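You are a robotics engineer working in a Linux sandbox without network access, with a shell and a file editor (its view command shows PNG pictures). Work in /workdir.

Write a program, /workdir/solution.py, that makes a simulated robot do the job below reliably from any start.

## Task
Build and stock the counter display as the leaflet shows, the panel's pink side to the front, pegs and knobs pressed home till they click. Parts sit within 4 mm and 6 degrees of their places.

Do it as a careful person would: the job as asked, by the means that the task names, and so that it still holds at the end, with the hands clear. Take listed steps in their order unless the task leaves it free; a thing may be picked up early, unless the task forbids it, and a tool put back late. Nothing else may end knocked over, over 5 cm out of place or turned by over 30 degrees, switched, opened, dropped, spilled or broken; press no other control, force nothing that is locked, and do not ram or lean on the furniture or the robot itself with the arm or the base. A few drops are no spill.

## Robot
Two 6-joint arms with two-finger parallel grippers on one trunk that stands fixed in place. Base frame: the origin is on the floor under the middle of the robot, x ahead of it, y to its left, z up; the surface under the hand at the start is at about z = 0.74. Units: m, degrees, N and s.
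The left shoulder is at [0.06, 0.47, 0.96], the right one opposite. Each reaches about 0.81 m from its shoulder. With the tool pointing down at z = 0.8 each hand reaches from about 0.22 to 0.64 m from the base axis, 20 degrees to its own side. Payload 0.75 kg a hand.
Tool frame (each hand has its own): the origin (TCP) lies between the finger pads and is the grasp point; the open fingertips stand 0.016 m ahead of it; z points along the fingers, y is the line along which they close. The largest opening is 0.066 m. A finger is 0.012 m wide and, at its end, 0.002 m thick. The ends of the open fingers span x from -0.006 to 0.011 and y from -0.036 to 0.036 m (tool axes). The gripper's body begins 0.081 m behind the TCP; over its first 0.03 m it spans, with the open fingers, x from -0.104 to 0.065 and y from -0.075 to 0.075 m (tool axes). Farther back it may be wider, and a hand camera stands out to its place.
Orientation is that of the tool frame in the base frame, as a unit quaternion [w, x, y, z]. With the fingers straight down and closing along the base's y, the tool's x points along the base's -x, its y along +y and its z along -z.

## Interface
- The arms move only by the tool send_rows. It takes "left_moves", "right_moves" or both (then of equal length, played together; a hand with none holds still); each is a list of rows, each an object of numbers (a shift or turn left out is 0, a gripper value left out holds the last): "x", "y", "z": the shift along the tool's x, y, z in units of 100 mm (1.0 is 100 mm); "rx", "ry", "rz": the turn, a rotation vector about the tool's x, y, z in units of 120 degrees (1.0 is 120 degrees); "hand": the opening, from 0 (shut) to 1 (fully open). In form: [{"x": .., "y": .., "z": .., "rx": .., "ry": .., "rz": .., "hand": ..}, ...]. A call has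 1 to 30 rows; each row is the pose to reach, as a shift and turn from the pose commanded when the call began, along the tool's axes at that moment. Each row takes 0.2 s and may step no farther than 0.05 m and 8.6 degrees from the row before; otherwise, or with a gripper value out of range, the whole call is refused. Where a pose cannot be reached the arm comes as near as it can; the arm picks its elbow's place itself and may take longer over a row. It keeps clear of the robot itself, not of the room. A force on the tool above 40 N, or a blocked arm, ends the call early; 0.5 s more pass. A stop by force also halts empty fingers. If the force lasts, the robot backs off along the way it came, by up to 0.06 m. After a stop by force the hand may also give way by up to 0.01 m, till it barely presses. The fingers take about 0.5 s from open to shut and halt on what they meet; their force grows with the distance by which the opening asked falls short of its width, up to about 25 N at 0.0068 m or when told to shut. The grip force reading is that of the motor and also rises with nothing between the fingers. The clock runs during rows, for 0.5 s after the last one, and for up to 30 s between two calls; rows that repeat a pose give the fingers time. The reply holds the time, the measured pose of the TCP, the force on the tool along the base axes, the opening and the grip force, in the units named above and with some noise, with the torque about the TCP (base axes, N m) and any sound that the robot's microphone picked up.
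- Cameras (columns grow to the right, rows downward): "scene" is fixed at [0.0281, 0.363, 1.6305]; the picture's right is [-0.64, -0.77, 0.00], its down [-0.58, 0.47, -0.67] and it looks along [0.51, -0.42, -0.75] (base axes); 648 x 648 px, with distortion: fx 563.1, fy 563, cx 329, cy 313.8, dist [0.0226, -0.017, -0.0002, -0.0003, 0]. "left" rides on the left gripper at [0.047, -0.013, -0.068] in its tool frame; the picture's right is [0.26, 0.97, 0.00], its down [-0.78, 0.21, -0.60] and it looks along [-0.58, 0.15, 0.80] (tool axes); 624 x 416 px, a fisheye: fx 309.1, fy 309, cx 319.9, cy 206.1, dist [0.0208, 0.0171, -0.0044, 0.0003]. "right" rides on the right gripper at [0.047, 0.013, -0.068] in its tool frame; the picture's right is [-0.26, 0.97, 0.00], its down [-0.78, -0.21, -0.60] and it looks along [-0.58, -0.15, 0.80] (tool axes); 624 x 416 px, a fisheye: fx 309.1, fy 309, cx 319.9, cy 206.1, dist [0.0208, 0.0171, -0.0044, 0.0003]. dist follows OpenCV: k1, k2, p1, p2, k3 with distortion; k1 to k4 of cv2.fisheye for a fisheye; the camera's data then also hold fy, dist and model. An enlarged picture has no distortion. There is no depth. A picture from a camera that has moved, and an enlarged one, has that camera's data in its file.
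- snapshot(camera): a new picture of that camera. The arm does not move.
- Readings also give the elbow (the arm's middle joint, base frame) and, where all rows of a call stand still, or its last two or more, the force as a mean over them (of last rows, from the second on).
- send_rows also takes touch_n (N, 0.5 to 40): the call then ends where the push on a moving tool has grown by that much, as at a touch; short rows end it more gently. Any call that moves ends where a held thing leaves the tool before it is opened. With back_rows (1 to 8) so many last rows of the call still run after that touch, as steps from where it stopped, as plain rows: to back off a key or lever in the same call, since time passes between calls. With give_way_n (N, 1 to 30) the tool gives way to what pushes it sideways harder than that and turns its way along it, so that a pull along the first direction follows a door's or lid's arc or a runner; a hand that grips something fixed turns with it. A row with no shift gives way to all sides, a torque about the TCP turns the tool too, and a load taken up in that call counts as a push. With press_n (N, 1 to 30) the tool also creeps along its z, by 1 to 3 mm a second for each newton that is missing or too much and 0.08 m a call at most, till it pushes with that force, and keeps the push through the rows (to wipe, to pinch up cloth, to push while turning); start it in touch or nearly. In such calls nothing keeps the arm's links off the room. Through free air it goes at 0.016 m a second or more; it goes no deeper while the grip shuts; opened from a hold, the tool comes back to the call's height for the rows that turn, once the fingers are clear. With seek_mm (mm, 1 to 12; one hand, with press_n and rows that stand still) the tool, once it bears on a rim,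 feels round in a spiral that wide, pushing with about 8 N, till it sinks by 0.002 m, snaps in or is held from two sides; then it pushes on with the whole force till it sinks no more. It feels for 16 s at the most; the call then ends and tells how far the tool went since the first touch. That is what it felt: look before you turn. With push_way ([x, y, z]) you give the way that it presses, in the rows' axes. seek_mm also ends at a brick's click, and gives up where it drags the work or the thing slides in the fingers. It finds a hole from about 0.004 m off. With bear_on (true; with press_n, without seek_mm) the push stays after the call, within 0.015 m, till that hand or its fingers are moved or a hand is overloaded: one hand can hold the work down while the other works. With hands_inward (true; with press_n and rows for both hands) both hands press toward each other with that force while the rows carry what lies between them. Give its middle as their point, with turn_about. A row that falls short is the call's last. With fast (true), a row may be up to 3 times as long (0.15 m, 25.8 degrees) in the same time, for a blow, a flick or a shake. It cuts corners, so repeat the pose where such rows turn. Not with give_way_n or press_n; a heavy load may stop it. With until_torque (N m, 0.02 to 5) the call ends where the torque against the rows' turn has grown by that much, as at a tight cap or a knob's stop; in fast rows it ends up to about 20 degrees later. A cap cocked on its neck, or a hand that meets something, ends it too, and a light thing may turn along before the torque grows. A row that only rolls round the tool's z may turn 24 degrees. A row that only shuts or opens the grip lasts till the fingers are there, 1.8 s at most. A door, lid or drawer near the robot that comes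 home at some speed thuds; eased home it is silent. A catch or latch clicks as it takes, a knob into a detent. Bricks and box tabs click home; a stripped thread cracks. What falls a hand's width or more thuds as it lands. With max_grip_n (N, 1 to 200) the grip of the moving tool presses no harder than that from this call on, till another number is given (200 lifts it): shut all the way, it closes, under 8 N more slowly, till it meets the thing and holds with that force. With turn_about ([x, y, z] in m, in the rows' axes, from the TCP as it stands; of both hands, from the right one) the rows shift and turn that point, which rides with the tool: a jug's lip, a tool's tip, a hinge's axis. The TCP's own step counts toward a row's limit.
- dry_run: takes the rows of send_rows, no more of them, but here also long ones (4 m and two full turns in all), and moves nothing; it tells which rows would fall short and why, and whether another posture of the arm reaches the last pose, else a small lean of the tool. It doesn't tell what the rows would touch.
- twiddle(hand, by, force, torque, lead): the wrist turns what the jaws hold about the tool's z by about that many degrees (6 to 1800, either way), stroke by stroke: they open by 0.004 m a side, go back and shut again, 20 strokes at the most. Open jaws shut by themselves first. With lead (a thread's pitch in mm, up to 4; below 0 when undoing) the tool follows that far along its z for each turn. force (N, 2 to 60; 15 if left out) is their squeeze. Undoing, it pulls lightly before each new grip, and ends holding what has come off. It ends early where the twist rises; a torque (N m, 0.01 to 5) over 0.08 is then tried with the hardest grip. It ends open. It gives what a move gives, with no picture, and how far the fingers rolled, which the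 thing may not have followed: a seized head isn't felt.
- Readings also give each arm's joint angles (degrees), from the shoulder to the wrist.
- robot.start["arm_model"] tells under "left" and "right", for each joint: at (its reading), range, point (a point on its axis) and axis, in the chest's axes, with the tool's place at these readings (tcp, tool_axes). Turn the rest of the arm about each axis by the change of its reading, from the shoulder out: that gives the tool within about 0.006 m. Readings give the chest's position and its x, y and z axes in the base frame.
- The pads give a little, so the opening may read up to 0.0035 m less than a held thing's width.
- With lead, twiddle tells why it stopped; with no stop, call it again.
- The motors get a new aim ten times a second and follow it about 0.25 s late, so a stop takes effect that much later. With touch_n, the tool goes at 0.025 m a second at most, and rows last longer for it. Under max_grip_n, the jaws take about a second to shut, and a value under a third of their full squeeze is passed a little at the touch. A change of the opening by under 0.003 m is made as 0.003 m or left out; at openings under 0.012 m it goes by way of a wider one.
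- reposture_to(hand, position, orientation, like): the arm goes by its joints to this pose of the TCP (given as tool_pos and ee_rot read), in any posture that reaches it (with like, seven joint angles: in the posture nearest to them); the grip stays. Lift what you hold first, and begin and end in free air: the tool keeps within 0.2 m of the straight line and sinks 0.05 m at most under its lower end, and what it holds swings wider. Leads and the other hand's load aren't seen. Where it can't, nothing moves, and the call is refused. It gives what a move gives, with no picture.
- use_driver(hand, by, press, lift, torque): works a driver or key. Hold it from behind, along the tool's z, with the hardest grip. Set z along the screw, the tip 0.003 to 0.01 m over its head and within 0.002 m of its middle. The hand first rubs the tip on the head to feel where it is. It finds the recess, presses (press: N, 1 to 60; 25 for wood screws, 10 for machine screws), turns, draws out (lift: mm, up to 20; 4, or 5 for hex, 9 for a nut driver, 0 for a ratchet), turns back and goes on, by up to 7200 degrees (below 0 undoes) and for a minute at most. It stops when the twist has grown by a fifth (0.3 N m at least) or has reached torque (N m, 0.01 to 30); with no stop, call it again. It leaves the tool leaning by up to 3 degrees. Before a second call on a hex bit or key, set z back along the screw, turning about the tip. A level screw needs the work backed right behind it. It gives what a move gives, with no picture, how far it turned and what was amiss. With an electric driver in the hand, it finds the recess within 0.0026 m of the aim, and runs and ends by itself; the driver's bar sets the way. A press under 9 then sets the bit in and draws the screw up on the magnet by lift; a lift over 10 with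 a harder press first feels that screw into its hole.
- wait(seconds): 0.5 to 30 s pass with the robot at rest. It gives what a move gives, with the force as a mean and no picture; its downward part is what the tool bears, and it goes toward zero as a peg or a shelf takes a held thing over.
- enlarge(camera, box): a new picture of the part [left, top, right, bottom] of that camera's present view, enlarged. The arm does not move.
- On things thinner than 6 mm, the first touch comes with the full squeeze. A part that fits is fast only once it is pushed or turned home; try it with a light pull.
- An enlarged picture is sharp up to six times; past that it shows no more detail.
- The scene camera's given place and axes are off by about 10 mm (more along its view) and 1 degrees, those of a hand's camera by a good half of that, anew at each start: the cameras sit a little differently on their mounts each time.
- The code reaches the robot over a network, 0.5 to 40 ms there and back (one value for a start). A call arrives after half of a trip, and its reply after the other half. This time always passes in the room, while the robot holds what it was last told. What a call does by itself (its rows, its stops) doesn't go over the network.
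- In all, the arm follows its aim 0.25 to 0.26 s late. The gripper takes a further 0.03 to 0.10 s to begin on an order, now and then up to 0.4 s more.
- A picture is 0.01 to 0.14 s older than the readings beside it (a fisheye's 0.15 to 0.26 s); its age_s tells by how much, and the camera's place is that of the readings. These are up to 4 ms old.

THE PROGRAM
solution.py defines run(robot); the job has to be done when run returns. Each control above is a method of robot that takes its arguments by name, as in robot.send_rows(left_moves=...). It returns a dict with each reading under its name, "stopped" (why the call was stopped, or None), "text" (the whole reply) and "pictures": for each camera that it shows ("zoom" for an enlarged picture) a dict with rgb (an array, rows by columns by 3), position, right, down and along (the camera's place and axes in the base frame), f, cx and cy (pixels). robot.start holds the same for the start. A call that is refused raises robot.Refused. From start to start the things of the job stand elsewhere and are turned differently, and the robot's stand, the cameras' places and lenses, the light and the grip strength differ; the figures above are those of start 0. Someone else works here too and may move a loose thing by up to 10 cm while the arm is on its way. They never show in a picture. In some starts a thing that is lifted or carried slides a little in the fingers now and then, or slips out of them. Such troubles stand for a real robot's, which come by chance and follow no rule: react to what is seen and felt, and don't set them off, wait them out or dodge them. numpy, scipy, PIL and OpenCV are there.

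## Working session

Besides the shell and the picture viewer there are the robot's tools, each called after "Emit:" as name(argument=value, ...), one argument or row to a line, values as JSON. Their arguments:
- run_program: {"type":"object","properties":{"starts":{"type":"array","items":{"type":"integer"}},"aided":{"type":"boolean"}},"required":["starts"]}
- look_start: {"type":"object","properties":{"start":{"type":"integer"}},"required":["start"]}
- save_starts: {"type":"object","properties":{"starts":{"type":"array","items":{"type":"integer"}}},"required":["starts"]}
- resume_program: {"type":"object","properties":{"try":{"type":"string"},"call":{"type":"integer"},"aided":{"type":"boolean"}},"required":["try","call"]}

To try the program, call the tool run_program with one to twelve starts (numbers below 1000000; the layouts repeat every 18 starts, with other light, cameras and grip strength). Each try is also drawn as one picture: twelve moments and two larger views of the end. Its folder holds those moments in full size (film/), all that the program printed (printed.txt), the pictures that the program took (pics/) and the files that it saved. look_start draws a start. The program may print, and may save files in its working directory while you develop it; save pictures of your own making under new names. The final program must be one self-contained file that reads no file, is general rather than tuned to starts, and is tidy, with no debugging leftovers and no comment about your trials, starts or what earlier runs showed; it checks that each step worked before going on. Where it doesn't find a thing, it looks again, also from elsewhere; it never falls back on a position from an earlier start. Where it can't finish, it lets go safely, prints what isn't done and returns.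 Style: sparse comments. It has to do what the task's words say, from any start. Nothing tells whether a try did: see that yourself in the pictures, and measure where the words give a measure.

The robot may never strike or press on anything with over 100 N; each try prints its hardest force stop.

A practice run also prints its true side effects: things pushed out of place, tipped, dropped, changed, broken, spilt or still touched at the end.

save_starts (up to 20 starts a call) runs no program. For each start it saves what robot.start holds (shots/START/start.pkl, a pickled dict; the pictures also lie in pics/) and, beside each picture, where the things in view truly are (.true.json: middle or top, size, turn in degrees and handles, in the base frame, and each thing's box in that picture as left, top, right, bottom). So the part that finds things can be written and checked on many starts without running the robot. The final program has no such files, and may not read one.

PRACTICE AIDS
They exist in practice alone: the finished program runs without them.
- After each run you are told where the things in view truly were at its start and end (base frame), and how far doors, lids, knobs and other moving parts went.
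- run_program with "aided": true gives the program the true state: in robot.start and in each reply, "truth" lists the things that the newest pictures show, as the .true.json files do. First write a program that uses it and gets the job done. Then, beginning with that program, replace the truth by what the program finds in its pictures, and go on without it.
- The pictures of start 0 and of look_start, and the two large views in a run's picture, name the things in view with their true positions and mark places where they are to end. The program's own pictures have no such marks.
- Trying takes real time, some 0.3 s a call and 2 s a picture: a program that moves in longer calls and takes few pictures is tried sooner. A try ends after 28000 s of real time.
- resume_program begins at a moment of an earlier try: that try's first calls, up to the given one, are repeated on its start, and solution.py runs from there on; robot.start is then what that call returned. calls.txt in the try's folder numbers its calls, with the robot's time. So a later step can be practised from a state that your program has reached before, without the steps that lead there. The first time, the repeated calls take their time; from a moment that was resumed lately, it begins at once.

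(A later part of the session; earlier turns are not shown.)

```bash
cd /workdir; cat src/09_handling.py src/11_mating.py src/12_build.py
```

```text
# ---------------------------------------------------------------- handling

TIP = np.array([0.0037, 0, 0.016])  # the middle between the fingertips, in the tool frame
STAND_OFF = 0.045


def pinches(points, closings, ways):
    """Tool poses with the fingertips at the points, closing along the given lines and pointing the given ways."""
    poses = frame(points, ways, closings)
    return np.concatenate([poses, poses @ turn(np.pi * Z)]) @ pose(-TIP)


def leaning(azimuths, tilts):
    return heading(azimuths) * np.sin(tilts)[:, None] - Z * np.cos(tilts)[:, None]


def backed(poses, distance):
    return poses @ pose(-distance * Z)


class Lost(Trouble):
    """A part is not where it was thought to be."""

    def __init__(self, body):
        super().__init__(f"the {body.name} is not where it was")
        self.body = body


class Handler(Finder):
    """Takes parts up and sets them down."""

    def fitness(self, arm, stations, width, skip, bonus, most=150):
        """Rates sets of tool poses by their reach and room; -inf where any pose of a set is no good."""
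        q, slack = arm.solve(stations)
        smooth = (abs(np.diff(q, axis=1)).max((1, 2), initial=0) < 1.2)
        comfort = 2 * np.minimum(slack.min(1), 0.3) - 12 * np.maximum(33 * DEG - q[..., 2].min(1), 0)
        score = np.where((slack.min(1) > 0.02) & smooth, bonus + comfort, -np.inf)
        rated = np.full(len(score), -np.inf)
        order = np.argsort(-score)[:np.isfinite(score).sum()]
        for some in np.array_split(order, np.arange(most, len(order), most))[:8]:
            if len(some):
                room = self.clearance(arm, q[some].reshape(-1, 6), width, None, skip, True).reshape(len(some), -1).min(1)
                rated[some] = np.where(room > 0.0015, score[some] - 0.004 / np.clip(room, 1e-4, 0.02), -np.inf)
            if np.isfinite(rated).sum() > most / 3:
                break
        return rated

    def pick_stations(self, body, grasps, lift):
        tools = body.pose @ grasps
        return np.stack([backed(tools, STAND_OFF), backed(tools, STAND_OFF / 2), tools, shifted(tools, lift)], -3)

    def place_stations(self, tools, hover):
        return np.stack([shifted(tools, hover), tools, backed(tools, STAND_OFF / 2), backed(tools, STAND_OFF)], -3)

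    def choose(self, body, grasps, bonus, opening, lift, targets=None, hover=None, held=None):
        """The arm and grasp (with its number) that suit both where a part is and one of the poses it may be given."""
        best, held = (-np.inf, None, None, None), grasps if held is None else held
        for arm in (arm for arm in self.arms if not arm.load):
            score, hand = bonus, arm.hand_beads(opening)[::3]
            for poses, beads, room in ((held, arm.palm, 0.005), (backed(grasps, STAND_OFF), hand, 0.012)):
                gaps = body.shape.distance(apply(poses, beads[:, :3])) - beads[:, 3]
                score = np.where(gaps.min(1) > room, score, -np.inf)
            if targets is not None:
                stations = self.place_stations(targets[:, None] @ held, hover)
                q, slack = arm.solve(self.pick_stations(body, grasps, lift))
                swing = abs(arm.solve(stations[:, :, 0])[0] - q[:, -1])[..., 3:].sum(-1)
                score = self.fitness(arm, stations.reshape(-1, *stations.shape[2:]), opening, [body],
                                     (np.where(slack.min(1) > 0.02, score, -np.inf) - 0.06 * swing).ravel(), 400)
                score = score.reshape(len(targets), -1).max(0)
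            score = self.fitness(arm, self.pick_stations(body, grasps, lift), opening, [body], score)
            best = max(best, (score.max(), arm, grasps[score.argmax()], score.argmax()), key=lambda choice: choice[0])
        if best[1] is None:
            raise Trouble(f"no way to hold the {body.name}")
        print("GRASP", body.name, best[1].side, fmt(apply(best[2], TIP) / MM), "z", fmt(best[2][:3, 2], 2), "x", fmt(best[2][:3, 0], 2), round(best[0], 2))
        return best[1:]

    def make_way(self, arm, goal):
        """Parks the other arm if it stands near where this one is going."""
        other = self.other(arm)
        mine, theirs = arm.beads(arm.solve(goal)[0])[0], other.beads(other.joints)[0]
        if cdist(mine, theirs).min() < 0.16:
            self.park(other)

    def sight(self, camera, body, point=(0, 0, 0), radius=None, others=(), least=0.5):
        """Looks at a point of a body. Returns whether the body is there."""
        target = apply(body.pose, point)
        shot = self.shoot(camera, None if radius is None else target, radius)
        found = self.study(shot, body, least)
        for other in others:
            self.study(shot, other, least)
        return found is not None and found[0] >= least

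    def approach(self, arm, body, grasp, opening, doubt, radius=None, tolerance=1 * MM):
        """Brings the open fingers round a part, having looked at it from close by."""
        arm.opening = opening
        self.make_way(arm, body.pose @ grasp)
        self.travel(arm, backed(body.pose @ grasp, STAND_OFF), hand=opening)
        body.loosen(doubt)
        if not self.sight(arm.camera, body, apply(grasp, TIP), radius):
            raise Lost(body)
        self.line(arm, backed(body.pose @ grasp, 0.022))
        self.settle(arm, backed(body.pose @ grasp, 0.022), TIP, 1.5 * tolerance, 1.5 * DEG, 3, arm.tool.pose[:3, 2])
        if not self.sight(arm.camera, body, apply(grasp, TIP), radius):
            raise Lost(body)
        self.line(arm, body.pose @ grasp, 0.008)
        self.settle(arm, body.pose @ grasp, TIP, tolerance, 1.0 * DEG, 5)

    def clasp(self, arm, body, grasp, thickness, more=0.003, play=2.0):
        """Shuts the fingers on a part, which then rides with the tool."""
        self.send(arm, [arm.rest(arm.joints)], 0)
        if not thickness - 0.0042 < arm.width < thickness + more or arm.width < 0.0004:
            self.release(arm)
            raise Trouble(f"the fingers missed the {body.name}")
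        body.attach(arm.tool)
        body.local = shifted(body.local, -apply(body.local @ grasp, TIP)[1] * Y)
        body.loosen(variances(np.array([0.5, 0.3, 0.5]) * play, play), arm.tool.pose @ pose(TIP))
        arm.load, arm.held_width = body, min(arm.width, thickness)

    def check_hold(self, arm):
        if arm.width < arm.held_width - 0.0035 or arm.width < 0.0003:
            part, arm.load = arm.load, None
            part.attach(None)
            raise Lost(part)

    def release(self, arm, doubt=variances(1.0, 1.0), opening=None):
        """Opens the fingers and draws them straight back."""
        body, arm.load = arm.load, None
        if body:
            body.attach(None)
            body.loosen(doubt)
        self.grip(arm, opening or arm.opening)
        self.line(arm, backed(arm.tool.pose, STAND_OFF))

    def best_target(self, arm, targets, hover, bonus=0.0):
        """Of the poses that the load may be given, the one that suits the arm best."""
        stations = self.place_stations(targets @ inv(arm.load.local), hover)
        score = self.fitness(arm, stations, min(arm.opening, arm.width + 0.016), [arm.load], bonus)
        if np.isinf(score.max()):
            raise Trouble(f"no way to set the {arm.load.name} down")
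        return targets[score.argmax()]

    def lift(self, arm, height, stuck=0.0):
        """Raises the load. For the first part of the way, on which it may stick, it pulls harder step by step."""
        start, name, pull = arm.tool.pose, arm.load.name, 4.0

        def rise():
            return max(0, (arm.tool.pose - start)[2, 3])

        while rise() < stuck and pull < 16:
            before = rise()
            q = arm.solve(shifted(start, before * Z))[0]
            self.send(arm, [arm.rest(q) + arm.give(q, pull * Z)] * 2)
            self.check_hold(arm)
            print("  > pull", round(pull, 1), fmt((arm.tool.pose - start)[:3, 3] / MM), arm.width)
            pull += 1.0 if rise() < before + 0.003 else 0.2
        risen = pull < 16 and self.line(arm, shifted(start, max(height, rise() + 0.005) * Z), 0.008)
        self.check_hold(arm)
        if not risen or rise() < height - 0.014:
            self.line(arm, start, 0.006)
            self.release(arm)
            raise Trouble(f"the {name} did not come up")

    def set_down(self, arm, target):
        """Lowers the load to a pose on a surface and lets go."""
        goal = target @ inv(arm.load.local)
        self.make_way(arm, goal)
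        self.travel(arm, shifted(goal, 0.04 * Z))
        self.line(arm, shifted(goal, 0.004 * Z))
        self.line(arm, shifted(goal, -0.001 * Z), 0.003, -1.5 * Z)
        self.release(arm, level(1.5, 0, 0.3, 0.5) if arm.load in self.tubs else variances(2, 5))

# ---------------------------------------------------------------- putting one part into another

class Fit:
    """How a part goes home, in mm: its pose there and the way in, both in the first host's frame; the travel
    from the first touch to home, and how much of it shows that the part has entered; the part's leading points."""

    def __init__(self, part, hosts, seat, way, depth, bite, *points):
        self.part, self.hosts, self.way = part, hosts, way
        self.seat = pose(seat[:3, 3] * MM, seat[:3, :3])
        self.depth, self.bite, self.points = depth * MM, bite * MM, np.array(points) * MM

    def frame(self):
        return self.hosts[0].pose

    @property
    def forward(self):
        return self.frame()[:3, :3] @ self.way

    @property
    def home(self):
        return self.frame() @ self.seat

    def place(self, gap):
        """The part's pose in the room, `gap` short of the first touch."""
        return shifted(self.home, -(self.depth + gap) * self.forward)

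    def tool(self, gap):
        return self.place(gap) @ inv(self.part.local)

    def mouths(self):
        return apply(self.place(0), self.points)

    def gaps(self):
        return (self.mouths() - apply(self.part.pose, self.points)) @ self.forward

    def aside(self):
        return apply(self.part.pose, self.points) - self.mouths() + np.outer(self.gaps(), self.forward)

    def short(self):
        """How far the part still is from home."""
        return self.gaps().max() + self.depth


class Grooves(Fit):
    """A fit between two posts, in the axes of the base, from the middle between the posts' tops."""

    def frame(self):
        first, second, base = (host.pose for host in self.hosts)
        along = second[:3, 3] - first[:3, 3]
        return frame((first + second)[:3, 3] / 2, base[:3, 2], np.cross(base[:3, 2], along))


class Fitter(Dragger):
    """Guides a held part home under the eyes of both hands."""

    def holder(self, part):
        return next((arm for arm in self.arms if arm.load is part), None)

    def shake(self, arm, shift, twist):
        """Allows for the load having moved in the fingers."""
        self.check_hold(arm)
        arm.load.loosen(variances(np.array([1, 0.3, 1]) * shift, np.array([0.6, 1, 0.4]) * twist), arm.tool.pose @ pose(TIP))

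    def spot(self, shot, body, doubts, about=None):
        """Fits a body to a shot, with more doubt each time that it isn't there."""
        before = self.belief.save()
        for doubt in doubts:
            body.loosen(doubt, about)
            found = self.study(shot, body, 0.55)
            if found is None or found[0] >= 0.55:
                return found is not None
            self.belief.restore(before)
        return False

    def find_in_hand(self, arm, shots):
        """Measures how the load sits in the fingers, in which it may have slid or swung."""
        part, tool, before = arm.load, arm.tool.pose, self.belief.save()
        down = -Z + tool[2, 1] * tool[:3, 1]
        best = (0.0, before)
        for slid, shift, twist in [(0, 1.5, 2), (0, 4, 10)] + [(slid, 5, 6) for slid in np.arange(0.01, 0.06, 0.01)]:
            part.local = inv(tool) @ shifted(part.pose, slid * down)
            if part.shape.distance(apply(inv(part.local), TIP[None] - 0.008 * Z))[0] < 0.012:
                self.shake(arm, shift, twist)
                good, share = self.review(part, shots, 0.45)
                if share > 0.5 and good * share > 1.04 * best[0]:
                    best = (good * share, self.belief.save())
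            self.belief.restore(before)
        self.belief.restore(best[1])
        return best[0] > 0

    def regard(self, arm, fit):
        """Finds the hosts and the load again in whole pictures. Returns whether the load was seen."""
        shot = self.shoot(self.other(arm).camera)
        if not self.spot(shot, self.base, (level(3, 1), level(20, 6))):
            raise Lost(self.base)
        for host in fit.hosts:
            host is self.base or self.study(shot, host)
        seen = self.find_in_hand(arm, [shot, self.shoot(arm.camera)])
        self.report(fit, "regarded")
        return seen

    def present(self, arm, fit, gap, rate, near=0.12, far=0.22):
        """Holds the load before its place, and brings the other hand's camera to where it sees both."""
        other = self.other(arm)
        self.best_target(arm, fit.home[None], -(fit.depth + gap) * fit.forward)
        self.make_way(arm, fit.tool(gap))
        self.travel(arm, fit.tool(gap))
        self.check_hold(arm)
        arm.way_out = fit.tool(gap)
        ahead = arm.solve(np.array([fit.tool(0), fit.tool(-fit.depth), backed(fit.tool(-fit.depth), STAND_OFF)]))[0]
        points = np.vstack([fit.mouths(), apply(fit.part.pose, fit.points)])
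        for _ in range(2):
            self.travel(other, self.vantage(other, points, rate, near, far, ahead=ahead))
            if self.regard(arm, fit):
                return
            rate = functools.partial(lambda old, ways: old(ways) + RNG.normal(size=len(ways)), rate)
        raise Trouble(f"the {fit.part.name} is not to be seen in the hand")

    def compare(self, arm, fit, radius=0.03, both=False):
        """Measures the load against its hosts in enlarged pictures of its leading points."""
        cameras = [self.other(arm).camera] + [arm.camera] * both
        for camera, point in itertools.product(cameras, fit.points):
            gap = np.clip(fit.gaps().mean(), 0, 0.04)
            shot = self.shoot(camera, apply(fit.place(gap / 2), point), radius + gap / 2)
            seen = [self.study(shot, body, 0.45) for body in (*fit.hosts, fit.part)]
            if camera is cameras[0] and any(found and found[0] < 0.3 for found in seen):
                if not self.regard(arm, fit):
                    raise Trouble(f"the {fit.part.name} is not to be seen in the hand")
                break
        self.report(fit, "seen")

    def report(self, fit, words):
        print("  >", words, fit.part.name, "aside", fmt(fit.aside() / MM), "gaps", fmt(fit.gaps() / MM), "sd", fmt(np.sqrt(np.diag(fit.part.doubt(fit.hosts[0], fit.points[0]))) / MM, 2), "tilt", fmt(offset(fit.place(0), fit.part.pose)[3:] / DEG))

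    def enter(self, arm, fit, tolerance, both):
        """Leads the load into the mouth of its place, and tries again where it lands on the rim."""
        for attempt in range(10):
            if fit.gaps().min() < 0.008:
                self.line(arm, shifted(arm.tool.pose, (fit.gaps().min() - 0.012) * fit.forward), 0.008)
            elif fit.gaps().min() > 0.016:
                self.line(arm, fit.tool(0.013), 0.008)
            self.ease(arm, fit.tool(0.006))
            self.shake(arm, 0.2, 0.3)
            self.compare(arm, fit, both=both)
            if norm(fit.aside()).max() > 0.008 or fit.gaps().min() < 0.001:
                continue
            for gap in (0.0035, 0.002, 0.003, 0.002):
                self.ease(arm, fit.tool(gap))
                self.report(fit, "eased")
                if norm(fit.aside()).max() < tolerance:
                    break
            self.ease(arm, fit.tool(-min(fit.bite + 0.003, fit.depth)), 0.0015, learn=0)
            self.report(fit, "pecked")
            self.shake(arm, 0.7, 0.7)
            self.compare(arm, fit)
            if fit.gaps().max() < -fit.bite and norm(fit.aside()).max() < 0.004:
                return
        raise Trouble(f"the {fit.part.name} does not go in")

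    def drive(self, arm, fit, forces, close=1.0 * MM):
        """Slides an entered load home, and pushes harder each time that it stays short."""
        while fit.short() > 0.03:
            before = fit.short()
            self.line(arm, fit.tool(max(before - 0.045, 0.02) - fit.depth), 0.006)
            self.shake(arm, 0.7, 0.7)
            self.compare(arm, fit, 0.06)
            if fit.short() > before - 0.005:
                break
        for force in forces:
            self.ease(arm, fit.tool(-fit.depth - 0.001), 0.003, force * fit.forward, 0)
            self.report(fit, "pushed")
            self.shake(arm, 0.7, 0.7)
            self.compare(arm, fit, 0.05)
            if fit.short() < close:
                return
        raise Trouble(f"the {fit.part.name} does not go home")

    def seated(self, fit, doubt, arms, leeway=2.5 * MM):
        """Whether one of the hands' cameras sees a part at its place; if so, it is noted there."""
        for arm in arms:
            fit.part.put(fit.home, doubt, self.base)
            fit.part.loosen(variances(2 * Z, 0), pose(fit.part.position, alignment(Z, fit.forward)))
            shot = self.shoot(arm.camera, fit.part.position, max(0.045, 1.3 * fit.part.shape.radius()))
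            seen = [self.study(shot, body) for body in (*fit.hosts, fit.part)][-1]
            print("  > left", fit.part.name, seen, twist(offset(fit.home, fit.part.pose)))
            if seen and seen[0] > 0.55 and abs(fit.short()) < leeway:
                fit.part.put(fit.home, doubt, self.base)
                return True
        return False

    def leave(self, arm, fit, doubt, opening=None):
        """Lets go of a part at its place, and checks that it stays there."""
        arm.way_out = None
        self.relax(arm)
        self.release(arm, opening=opening)
        if not self.seated(fit, doubt, [self.other(arm), arm]):
            raise Lost(fit.part)

# ---------------------------------------------------------------- building the display

POST_OPENING = 0.038
SHEET_LEAN = 4.5 * DEG
TRIES = 6


def post_grasps():
    """Grasps from either side of a post, and a bonus for low ones across the plain faces."""
    height, tilt = grid(np.arange(-150, -9, 20), np.arange(-70, 71, 10) * DEG).T
    grasps, bonus = [], []
    for closing, along, lead, toll in ((Y, X, 3, 0), (X, Y, 7, 0.3)):
        ways = np.outer(np.sin(tilt), along) - np.outer(np.cos(tilt), Z)
        points = 3.85 * X + np.outer(height, Z) + np.outer(lead * np.sign(tilt), along)
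        grasps.append(pinches(points * MM, closing, ways))
        bonus.append(np.tile(-4 * MM * height - toll, 2))
    return np.concatenate(grasps), np.concatenate(bonus)


def sheet_grasps(depth):
    """Pinches on a sheet's top edge. Where the sheet is too far away, the fingers lean across it and it swings
    in line with them as it leaves its rack. Gives the grasps before and after that, and their bonus."""
    u, tilt, lean = grid((-20, 0, 20), np.arange(-45, 46, 5) * DEG, np.arange(0, 40, 1.5) * DEG).T
    ways = np.outer(np.sin(tilt), X) - np.outer(np.cos(tilt), Z)
    points = (np.outer(u, X) - depth * Z) * MM
    held = pinches(points, Y, ways)
    sine, cosine = np.sin(lean)[:, None], np.cos(lean)[:, None]
    closings = cosine * Y - sine * ways
    wedge = 0.005 * cosine + (depth * MM / np.cos(tilt)[:, None] + 0.005 * abs(np.tan(tilt))[:, None]) * sine
    taken = pinches(points - 0.0025 * Y + closings * wedge / 2, closings, cosine * ways + sine * Y)
    return taken, held, np.tile(-15 * lean - 1.5 * tilt ** 2 - 0.01 * abs(u), 2)


def from_height(height, toward=np.zeros(3)):
    """Rates the directions to a camera by their rise, and by how they agree with another one."""
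    return lambda ways: ways @ toward - 6 * (ways[:, 2] - height) ** 2


class Builder(Fitter):
    """The steps of the leaflet."""

    def stand_post(self, post, side):
        seat = pose((side * (SOCKET_U + TENON_X), SOCKET_V, POST_HEIGHT), spin(2, np.pi * (side > 0)))
        fit = Fit(post, [self.base], seat, -Z, TENON_LENGTH, 3.5, (TENON_X, 0, -POST_HEIGHT - TENON_LENGTH))
        arm = self.holder(post)
        if not arm:
            arm, grasp, _ = self.choose(post, *post_grasps(), POST_OPENING, 0.07 * Z, fit.home[None], 0.08 * Z)
            self.approach(arm, post, grasp, POST_OPENING, level(2, 4, 0.5, 0.5))
            self.clasp(arm, post, grasp, 0.023)
            self.lift(arm, 0.07)
        self.present(arm, fit, 0.05, from_height(0.5))
        self.enter(arm, fit, 0.8 * MM, True)
        self.drive(arm, fit, (1, 4, 8))
        self.leave(arm, fit, variances(0.2, 0.15))

    def take_sheet(self, sheet, height, fit):
        """Tips a sheet towards the robot as far as its slot leaves it free, pinches it and draws it straight up."""
        taken, held, bonus = sheet_grasps(11)
        top, opening, up = pose(height * MM * Z), 0.05, 0.034
        for _ in range(3):
            foot = standing(*apply(sheet.pose, -top[:3, 3]), bearing(sheet.pose[:3, 0]))
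            lean = min(offset(foot, sheet.pose)[3] + 0.011 / top[2, 3], SHEET_LEAN)
            near, goal = (foot @ turn(angle * X) @ top for angle in (lean, SHEET_LEAN))
            arm, grasp, k = self.choose(sheet, inv(sheet.pose) @ near @ taken, bonus, opening, up * Z,
                                        fit.home[None], (fit.depth + 0.03) * Z, held)
            self.approach(arm, sheet, grasp, opening, level(2, 0.5, 0.3, 0.5))
            if norm((goal - near)[:3, 3]) < 0.004:
                break
            self.grip(arm, 0.02)
            self.line(arm, shifted(arm.tool.pose, (goal - near)[:3, 3]), 0.006)
            self.release(arm)
            sheet.put(goal, variances(np.array([2, 1, 1]), np.array([3, 0.2, 0.5])), about=foot)
            if not self.sight(arm.camera, sheet):
                raise Lost(sheet)
        self.clasp(arm, sheet, grasp, 0.005, 0.025)
        self.lift(arm, up, 0.022)
        sheet.local = inv(held[k])
        if not self.find_in_hand(arm, [self.shoot(arm.camera)]):
            self.shake(arm, 3, 5)
        self.report(fit, "taken")
        return arm

    def slide_sheet(self, sheet, bottom, height):
        seat = pose((0, 0, bottom + height - POST_HEIGHT))
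        fit = Grooves(sheet, [*self.posts, self.base], seat, -Z, POST_HEIGHT - bottom, 4.5, (-136, 0, -height), (136, 0, -height))
        arm = self.holder(sheet) or self.take_sheet(sheet, height, fit)
        self.present(arm, fit, 0.035, from_height(0.35, -self.base.pose[:3, 1]), 0.2, 0.3)
        self.enter(arm, fit, 1.0 * MM, False)
        self.drive(arm, fit, (1, 3, 6), 2 * MM)
        self.leave(arm, fit, variances(0.4, 0.2), 0.02)

    def recover(self, trouble):
        for arm in self.arms:
            if arm.load:
                self.check_hold(arm)
            if arm.load and arm.way_out is not None:
                self.line(arm, arm.way_out, 0.006)
            arm.way_out = None
        if isinstance(trouble, Lost):
            self.search(trouble.body)
        elif not self.base_placed(1.3):
            for arm in self.arms:
                self.park(arm)
            self.bring_base()

    def persist(self, step, *parts):
        """Does a step, and sets things right and tries again where it goes wrong."""
        trouble = None
        for _ in range(TRIES):
            try:
                if trouble:
                    self.recover(trouble)
                return step(*parts)
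            except Trouble as new:
                trouble = new
                print(trouble)
        raise trouble
```

```bash
cd /workdir; cat src/07_looking.py src/08_finding.py
```

```text
# ---------------------------------------------------------------- looking

FLOOR = variances(0.12, 0.08)
CELL = 0.004
MAP_X, MAP_Y = np.arange(0.16, 0.86, CELL), np.arange(-0.62, 0.56, CELL)


class Shot:
    """A view, with its camera and the arms as they stood."""

    def __init__(self, view, camera, arms):
        self.view, self.camera = view, camera
        self.stance = [(arm.joints, arm.width) for arm in arms]


def shadowed(points, eyes, centres, radii):
    """Whether any of the spheres lies between each point and its eye."""
    eyes = np.broadcast_to(eyes, points.shape)
    way, length = unit(points - eyes), norm(points - eyes)[:, None]
    reach = way @ centres.T - (way * eyes).sum(1)[:, None]
    along = np.clip(reach, 0, length)
    return (cdist(eyes, centres, "sqeuclidean") - 2 * along * reach + along ** 2 < radii ** 2).any(1)


class Watcher(Mover):
    """Takes pictures and lets the belief learn from them."""

    def __init__(self, robot):
        super().__init__(robot)
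        pictures = robot.start["pictures"]
        self.scene = Body(self.belief, "scene")
        self.scene.put(camera_pose(pictures["scene"]), variances(np.array([8, 8, 16]), 0.8))
        self.lenses = {name: View(picture) for name, picture in pictures.items()}
        self.gains = {name: 1.0 for name in pictures}

    def owner(self, camera):
        return next((arm for arm in self.arms if arm.camera is camera), None)

    def picture(self, camera, target=None, radius=None):
        """A new picture, enlarged round a point of the room if one is given."""
        lens, zoom = self.lenses[camera.name], None
        if target is not None:
            seen = apply(inv(camera.pose), target)
            half = max(lens.width / 12, lens.focal[0] * radius / norm(seen))
            if half < 0.42 * lens.height:
                middle = np.clip(lens.project(seen), half, [lens.width - half, lens.height - half])
                zoom = [int(v) for v in (*(middle - half), *(middle + half))]
        reply = self.robot.enlarge(camera=camera.name, box=zoom) if zoom else self.robot.snapshot(camera=camera.name)
        picture = next(iter(reply["pictures"].values()))
        arm = self.owner(camera)
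        if arm:
            arm.joints = arm.refine(arm.joints, camera_pose(picture) @ inv(arm.mount))
        return picture

    def shoot(self, camera, target=None, radius=None):
        return Shot(View(self.picture(camera, target, radius), self.gains[camera.name]), camera, self.arms)

    def balance(self, camera, pictures):
        """Sets a camera's colour gains so that the table has its usual colour."""
        colours = []
        for picture in pictures:
            view = View(picture)
            pixels = view.project(apply(inv(camera_pose(picture)), grid(MAP_X[20:130:2], MAP_Y[40:250:2], [TABLE])))
            column, row = pixels[view.shows(pixels)].astype(int).T
            seen = view.rgb[row, column]
            colours.append(seen[(seen[:, 1] > 1.04 * seen[:, 0]) & (seen[:, 1] > 0.27) & (seen[:, 1] < 0.93)])
        colours = np.concatenate(colours)
        if len(colours) > 50:
            tint = TABLE_COLOUR / np.median(colours / colours[:, 1:2], 0)
            self.gains[camera.name] = tint * 0.55 / np.median(colours[:, 1])

    def recall(self, stance):
        for arm, (joints, width) in zip(self.arms, stance):
            before, arm.joints, arm.width = arm.joints, joints, width
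            arm.wander(before)

    def blinds(self, camera):
        """The robot's spheres that can stand before a camera."""
        spheres = []
        for arm in self.arms:
            centres, radii = arm.beads(arm.joints)
            part = slice(13, 13 + 2 * len(FINGER)) if arm.camera is camera else slice(None)
            spheres.append(np.column_stack([centres, radii + 0.0008])[part])
        return np.vstack(spheres)

    def covered(self, points, eyes, spheres, skip=()):
        hidden = shadowed(points, eyes, spheres[:, :3], spheres[:, 3]) | (points[:, 2] < TABLE - 0.002)
        for shape, place in self.obstacles(skip):
            back = inv(place)
            for solid in shape.solids:
                hidden |= solid.blocks(apply(back, points), apply(back, eyes))
        return hidden

    def study(self, shot, body, least=0.5):
        """Fits a body to a shot; learns from it if the picture bears out enough of the body's edges.
        Returns that share and the number of those edge points, or None if the body is out of sight."""
        camera = shot.camera.pose
        rows, spheres = body.slope_from(shot.camera), self.blinds(shot.camera)
        distance = max(0.05, body.shape.distance(apply(inv(body.pose), camera[None, :3, 3]))[0])
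        view = shot.view.reduced(body.shape.roughness * shot.view.focal[0] / distance)
        blur = 0.5 * distance / view.focal[0] / MM
        floor = FLOOR + variances(blur, blur * MM / body.shape.radius() / DEG)
        found = match(view, body.shape, inv(camera) @ body.pose, rows @ self.belief.cov @ rows.T + floor,
                      lambda points: self.covered(apply(camera, points), camera[:3, 3], spheres, [body]))
        if found is None:
            return None
        if found[2] >= least:
            self.belief.learn(rows, found[0], found[1], floor)
        return found[2], found[3]

    def look(self, camera, bodies, target=None, radius=None):
        shot = self.shoot(camera, target, radius)
        return [self.study(shot, body) for body in bodies if body.known]

    def calibrate(self, arm, shot):
        """Finds where a hand's camera sits, from its view of the fingers."""
        arm.tool.shape = fingers_shape(arm.width)
        rows = arm.tool.slope_from(arm.camera)
        found = match(shot.view, arm.tool.shape, inv(arm.camera.local), rows @ self.belief.cov @ rows.T + FLOOR,
                      lambda points: np.zeros(len(points), bool))
        if found and found[2] > 0.75:
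            self.belief.learn(rows, found[0], found[1], FLOOR / 4)
            return True
        return False

    def vantage(self, arm, points, rate, near=0.13, far=0.28, skip=(), ahead=()):
        """Joints from which an arm's camera sees the points; rate scores the directions towards it.
        They keep clear of the other arm, also at the joints that lie ahead of that."""
        points = np.reshape(points, (-1, 3))
        count = 6000
        ways, reach = unit(RNG.normal(size=(count, 3)) + 0.4 * Z), RNG.uniform(near, far, count)
        eyes = points.mean(0) + ways * reach[:, None]
        gaze = frame(arm.camera.local[:3, 3], (-0.36, 0.12 * arm.sign, 0.92), Y)
        q, slack = arm.solve(frame(eyes, -ways, RNG.normal(size=(count, 3))) @ inv(gaze))
        score = rate(ways) - 2.0 * reach - 0.5 * norm((q - arm.joints) * EFFORT)
        order = np.argsort(-score)
        order = order[(slack[order] > 0.08) & np.isfinite(score[order])][:400]
        other = self.other(arm)
        spheres = np.column_stack(other.beads(other.joints))
        ends = (points + 0.004 * ways[order, None]).reshape(-1, 3)
        hidden = self.covered(ends, np.repeat(eyes[order], len(points), 0), spheres, skip).reshape(-1, len(points)).mean(1)
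        now, room = other.joints, np.inf
        for other.joints in (*ahead, now):
            room = np.minimum(room, self.clearance(arm, q[order], None, arm.load_beads()))
        score = np.where(room > MARGIN, score[order] - 3 * hidden + 20 * room, -np.inf)
        if not len(order) or np.isinf(score.max()):
            raise Trouble(f"the {arm.side} hand finds no place to look from")
        return q[order[score.argmax()]]

    # ------------------------------------------------------------ searching

    def chart(self, shots, colour, *heights):
        """How well the shots agree that each place of the table has a colour at all the given heights."""
        total, count = np.zeros((2, len(heights), len(MAP_X), len(MAP_Y)), np.float32)
        for k, height in enumerate(heights):
            for shot in shots:
                view = shot.view
                pixels = view.project(apply(inv(shot.place), grid(MAP_X, MAP_Y, [height]))).reshape(len(MAP_X), -1, 2)
                weight = view.shows(pixels) * view.sample(shot.clear, pixels)
                total[k] += weight * np.log(0.1 + 0.9 * view.sample(view.like(colour), pixels))
                count[k] += weight
        agreed = (np.exp(total / np.maximum(count, 1e-6)) - 0.1) / 0.9
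        return (np.clip(agreed, 0, 1) * np.clip(count - 0.5, 0, 1)).prod(0) ** (1 / len(heights))

    def frame_shots(self, shots):
        """Notes for each shot where its camera was, and where the robot did not hide the room."""
        now = Shot(None, None, self.arms).stance
        for shot in shots:
            self.recall(shot.stance)
            shot.place, shot.clear = shot.camera.pose, np.ones(shot.view.rgb.shape[:2], np.float32)
            spheres = self.blinds(shot.camera)
            centres = apply(inv(shot.place), spheres[:, :3])
            rims = centres[:, None] + (1.15 * spheres[:, 3] + 0.002)[:, None, None] * \
                np.array([ring_of(unit(centre), 10) for centre in centres])
            for rim in shot.view.project(rims[(rims[..., 2] > 0.002).all(1)]):
                cv2.fillConvexPoly(shot.clear, np.clip(rim, -9999, 9999).astype(np.int32), 0)
        self.recall(now)


def spots(chart, length, width=None, rim=8.0, most=1, row=(0,)):
    """The best places (score, x, y, yaw) on a chart for a rectangle, for several of them side by side
    in a row, or for a disc if it has no width."""
    half = int((length / 2 + max(row) + 2 * rim) * MM / CELL)
    points = grid(*[np.arange(-half, half + 1)] * 2) * CELL / MM
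    yaws = np.arange(0, 180, min(15.0, 450 / (length / 2 + max(row)))) * DEG if width else np.zeros(1)
    scores = []
    for yaw in yaws:
        turned = points @ spin(2, yaw)[:2, :2]
        outside = np.min([(abs(turned - [0, side]) - [length / 2, width / 2]).max(1) for side in row], 0) \
            if width else norm(points) - length / 2
        inner, outer = np.clip(0.5 - outside / 4, 0, 1), (outside > rim / 2) & (outside < 1.5 * rim)
        kernel = (inner / inner.sum() - outer / outer.sum()).reshape(2 * half + 1, -1).astype(np.float32)
        scores.append(cv2.filter2D(chart, -1, kernel, borderType=cv2.BORDER_CONSTANT))
    best, turned = np.max(scores, 0), yaws[np.argmax(scores, 0)]
    found = []
    for _ in range(most):
        i, j = np.unravel_index(best.argmax(), best.shape)
        found.append((best[i, j], MAP_X[i], MAP_Y[j], turned[i, j]))
        cv2.circle(best, (int(j), int(i)), int(max(20, 0.6 * (width or length)) * MM / CELL), -1, -1)
    return found

# ---------------------------------------------------------------- finding the parts

SURVEY = np.array([[10, 23, 61, -2, 102, -70], [52, 20, 54, -26, 103, -56], [35, 26, 55, 25, 103, 20],
                   [37, 35, 34, 24, 100, 64], [42, 25, 55, 4, 76, 121]]) * DEG
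CARD_ORDER = ("red", "yellow", "blue", "purple")  # left to right, as on the leaflet
TUB_ORDER = ("black", "orange", "green")


def standing(x, y, z, yaw):
    return pose((x, y, z), spin(2, yaw))


def facing(x, y, yaw):
    """Of yaw and its opposite, the one that turns a thing's front to the robot."""
    return yaw + np.pi * (heading(yaw + np.pi / 2) @ (x, y, 0) < 0)


def level(shift, yaw, lean=0.1, height=0.2):
    """The covariance of a thing that stands on a known surface."""
    return variances(np.array([shift, shift, height]), np.array([lean, lean, yaw]))


class Finder(Watcher):
    """Finds the parts on the table."""

    def __init__(self, robot):
        super().__init__(robot)

        def part(name, shape):
            self.things.append(Body(self.belief, name, shape))
            return self.things[-1]

        self.base, self.panel, self.header = (part(name, shape()) for name, shape in (
            ("base", base_shape), ("panel", panel_shape), ("header", header_shape)))
        self.posts = [part("post", post_shape()) for _ in range(2)]
        self.pegs = [part("peg", peg_shape()) for _ in range(4)]
        self.cards = [part(colour + " card", card_shape(colour)) for colour in CARD_ORDER]
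        self.knobs = [part("knob", knob_shape()) for _ in range(2)]
        self.tubs = [part(colour + " tub", tub_shape(colour)) for colour in TUB_ORDER]
        self.rest_noted = False

    def review(self, body, shots, least=0.5):
        """Fits a body to earlier shots. Returns how many edge points bear it out, and what share they are."""
        now, good, total = Shot(None, None, self.arms).stance, 0.0, 1e-6
        for shot in shots:
            self.recall(shot.stance)
            found = self.study(shot, body, least)
            if found:
                good, total = good + found[1] * (found[0] >= least), total + found[1] / max(found[0], 0.05)
        self.recall(now)
        return good, good / total

    def identify(self, bodies, guesses, cov, shots, least=0.5):
        """Keeps the guess at the bodies' poses that the shots bear out best, if any is good enough."""
        before = self.belief.save()
        best = (0.0, before)
        for guess in guesses:
            for body, place in zip(bodies, guess):
                body.put(place, cov)
            ahead = sorted(shots, key=lambda shot: -apply(inv(shot.place), guess[0][:3, 3])[2] /
                           norm(shot.place[:3, 3] - guess[0][:3, 3]) ** 1.5)
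            good, share = np.mean([self.review(body, ahead, least) for body in bodies], 0)
            if good * share > best[0] and share > 0.7 * least:
                best = (good * share, self.belief.save())
            self.belief.restore(before)
        self.belief.restore(best[1])
        return best[0] > 0

    def vacant(self, height, margin=0.004):
        """The places of a chart that nothing known takes up."""
        points = grid(MAP_X, MAP_Y, [height])[:, None]
        return (self.gaps(points, 0.0) > margin).reshape(len(MAP_X), -1)

    def fix(self, name, shape, place, beside):
        """Notes a fixture, whose place is as well known as that of a part beside it."""
        body = next((body for body in self.fixtures if body.name == name), None)
        if not body:
            body = Body(self.belief, name, shape)
            self.fixtures.append(body)
        body.put(standing(*place[:2, 3], TABLE, bearing(place[:3, 0])), np.zeros((6, 6)), beside)
        body.attach(None)

    def find_base(self, shots):
        height = TABLE + BASE_HEIGHT * MM
        for _, x, y, yaw in spots(self.chart(shots, "white", height), 330, 150, 20, 3):
            if self.identify([self.base], [[standing(x, y, height, yaw + half)] for half in (0, np.pi)],
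                             level(20, 5), shots, 0.65):
                return

    def find_sheets(self, shots):
        _, x, y, yaw = spots(self.chart(shots, "pink", 0.80, 0.865), 273, 30, 16)[0]
        guess, rack = standing(x, y, 0.876, facing(x, y, yaw)), rack_shape(146, 39, 18)
        self.fix("sheet rack", rack, guess @ pose(-0.015 * Y), None)
        if self.identify([self.panel], [[guess]], level(10, 2, 3.0, 1.5), shots):
            foot = self.panel.pose @ pose(-PANEL_HEIGHT * MM * Z)
            self.fix("sheet rack", rack, foot @ pose(-0.026 * Y), self.panel)
            beside = standing(*apply(foot, -0.053 * Y)[:2], 0.794, bearing(foot[:3, 0]))
            if self.identify([self.header], [[beside]], level(5, 1, 2.0, 1.5), shots, 0.4):
                self.fix("sheet rack", rack, self.header.pose @ pose(0.026 * Y), self.header)

    def find_posts(self, shots):
        ends = np.array(spots(self.chart(shots, "wood", 0.84, 0.89, 0.94), 22, most=2))[:, 1:3]
        yaw = bearing(ends[1] - ends[0]) + np.pi / 2
        guesses = [[standing(x, y, 0.955, yaw + half) @ pose(-4 * MM * X) for x, y in ends] for half in (0, np.pi)]
        if self.identify(self.posts, guesses, level(4, 4, 0.7, 1.0), shots):
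            self.fix("post rack", rack_shape(56, 21, 30), standing(*ends.mean(0), 0, yaw + np.pi / 2), self.posts[0])

    def find_cards(self, shots):
        found = np.array([spots(self.chart(shots, card.shape.colour, 0.775, 0.815), 48, 8)[0] for card in self.cards])
        middle, square = found[:, 1:3].mean(0), cv2.minAreaRect(found[:, 1:3].astype(np.float32))[2] * DEG
        yaw = max((square, square + np.pi / 2), key=lambda yaw: np.cos(2 * (found[:, 3] - yaw)).sum())
        yaw = facing(*middle, yaw)
        if self.identify(self.cards, [[standing(x, y, 0.8105, yaw) for _, x, y, _ in found]], level(2, 2, 1.5, 1.0), shots):
            self.fix("card rack", rack_shape(76, 46, 13), standing(*middle, 0, yaw), self.cards[0])

    def find_pegs(self, shots):
        chart = self.chart(shots, "steel", 0.761) * self.vacant(0.765, 0.01)
        row = np.array([-69, -23, 23, 69])
        _, x, y, yaw = spots(chart, 52, 10, row=row)[0]
        places = (x, y, 0.7605) + row[:, None] * MM * heading(yaw + np.pi / 2)
        guesses = [[frame(place, heading(yaw + half), Z) @ pose(0.023 * Z) for place in places] for half in (0, np.pi)]
        if self.identify(self.pegs, guesses, variances(np.array([2.5, 0.7, 3]), np.array([1.5, 3, 0])), shots):
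            self.fix("peg rack", rack_shape(84, 13, 16), standing(x, y, 0, yaw + np.pi / 2), self.pegs[0])

    def find_rest(self, shots):
        """Notes the low rack that may be empty, and the leaflet."""
        self.rest_noted = True
        score, x, y, yaw = spots(self.chart(shots, "wood", 0.748) * self.vacant(0.747, 0.006), 88, 32)[0]
        if score > 0.35:
            self.fix("knob rack", rack_shape(45, 16, 8), standing(x, y, 0, yaw), self.base)
        paper = cv2.blur(self.chart(shots, "white", 0.745) * self.vacant(0.765, 0.02), (3, 3)) > 0.45
        outlines = cv2.findContours(paper.astype(np.uint8), cv2.RETR_EXTERNAL, cv2.CHAIN_APPROX_SIMPLE)[0]
        if outlines:
            hull = cv2.approxPolyDP(cv2.convexHull(max(outlines, key=cv2.contourArea)), 2, True)[:, 0]
            hull = np.column_stack([MAP_X[hull[:, 1]], MAP_Y[hull[:, 0]]])
            a, b = max(zip(hull, np.roll(hull, 1, 0)),
                       key=lambda ends: np.ptp(ends, 0)[1] * (np.mean(ends, 0)[0] < hull[:, 0].max() - 0.02))
            half = norm(b - a) / 2 / MM + 10
            board = [(u, v, z) for u in (-half, half + 80) for v, z in ((0, 0), (80, 300), (200, 0))]
            middle = (a + b) / 2
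            self.fix("leaflet", Shape("white").block(board, False),
                     standing(*middle, 0, facing(*middle, bearing(b - a))), self.base)

    def find_knob(self, knob, shots):
        chart = self.chart(shots, "pink", 0.755) * self.vacant(0.76)
        for score, x, y, _ in spots(chart, 26, most=3):
            if score > 0.2 and self.identify([knob], [[pose((x, y, 0.754))]], variances(3, 0), shots):
                return

    def find_tub(self, tub, shots):
        chart = self.chart(shots, tub.shape.colour, 0.782) * self.vacant(0.77)
        for score, x, y, _ in spots(chart, 42, most=4):
            if score > 0.08 and self.identify([tub], [[pose((x, y, 0.782))]], level(3, 0, 0.3, 0.5), shots):
                return

    def find_all(self, shots):
        searches = [([self.base], self.find_base), ([self.panel, self.header], self.find_sheets),
                    (self.posts, self.find_posts), (self.cards, self.find_cards), (self.pegs, self.find_pegs)]
        for bodies, find in searches:
            if not all(body.known for body in bodies):
                self.frame_shots(shots)
                find(shots)
        if len(self.fixtures) == 4 and not self.rest_noted:
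            self.find_rest(shots)
        for bodies, find in ((self.tubs, self.find_tub), (self.knobs, self.find_knob)):
            for body in bodies:
                if not body.known:
                    find(body, shots)

    def survey(self):
        """Looks over the whole table with both hands, and again from other places for what is missing."""
        shots = []
        for attempt in range(3):
            pictures = []
            for arm in self.arms:
                self.park(self.other(arm))
                for joints in SURVEY:
                    joints = (joints + attempt * RNG.uniform(-1, 1, 6) * [0.12, 0, 0, 0.15, 0, 0.3]) * arm.mirror
                    raised = joints - np.arange(attempt, 12)[:, None] * (0, 0.05, 0, 0, 0, 0)
                    self.travel(arm, raised[np.argmax(self.clearance(arm, raised, OPENING) > MARGIN)], hand=OPENING)
                    pictures.append((arm, self.picture(arm.camera), Shot(None, arm.camera, self.arms)))
                self.balance(arm.camera, [picture for owner, picture, _ in pictures if owner is arm])
            self.park(self.right)
            for arm, picture, shot in pictures:
                shot.view, arm.width = View(picture, self.gains[arm.side]), shot.stance[arm is self.right][1]
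                self.calibrate(arm, shot)
                shots.append(shot)
            self.find_all(shots)
            if all(body.known for body in self.things):
                return
        raise Trouble("not found: " + ", ".join(body.name for body in self.things if not body.known))

    def search(self, body):
        """Looks for a part round the place where it was last, then over the whole table."""
        last, body.known, body.parent = np.r_[body.position[:2], TABLE + 0.02], False, None
        arm = self.left if (last[1] > -0.05 or self.right.load) and not self.left.load else self.right
        self.park(self.other(arm))
        shots = []
        for side in unit(heading(bearing(arm.shoulder - last) + np.array([0, 1.4, -1.4, 2.6])) + 1.5 * Z):
            self.travel(arm, self.vantage(arm, last, lambda ways: 6 * ways @ side, 0.2, 0.32), hand=OPENING)
            shots.append(self.shoot(arm.camera))
            if len(shots) > 2:
                self.frame_shots(shots)
                self.find_all(shots)
            if body.known:
                return
        self.survey()
```

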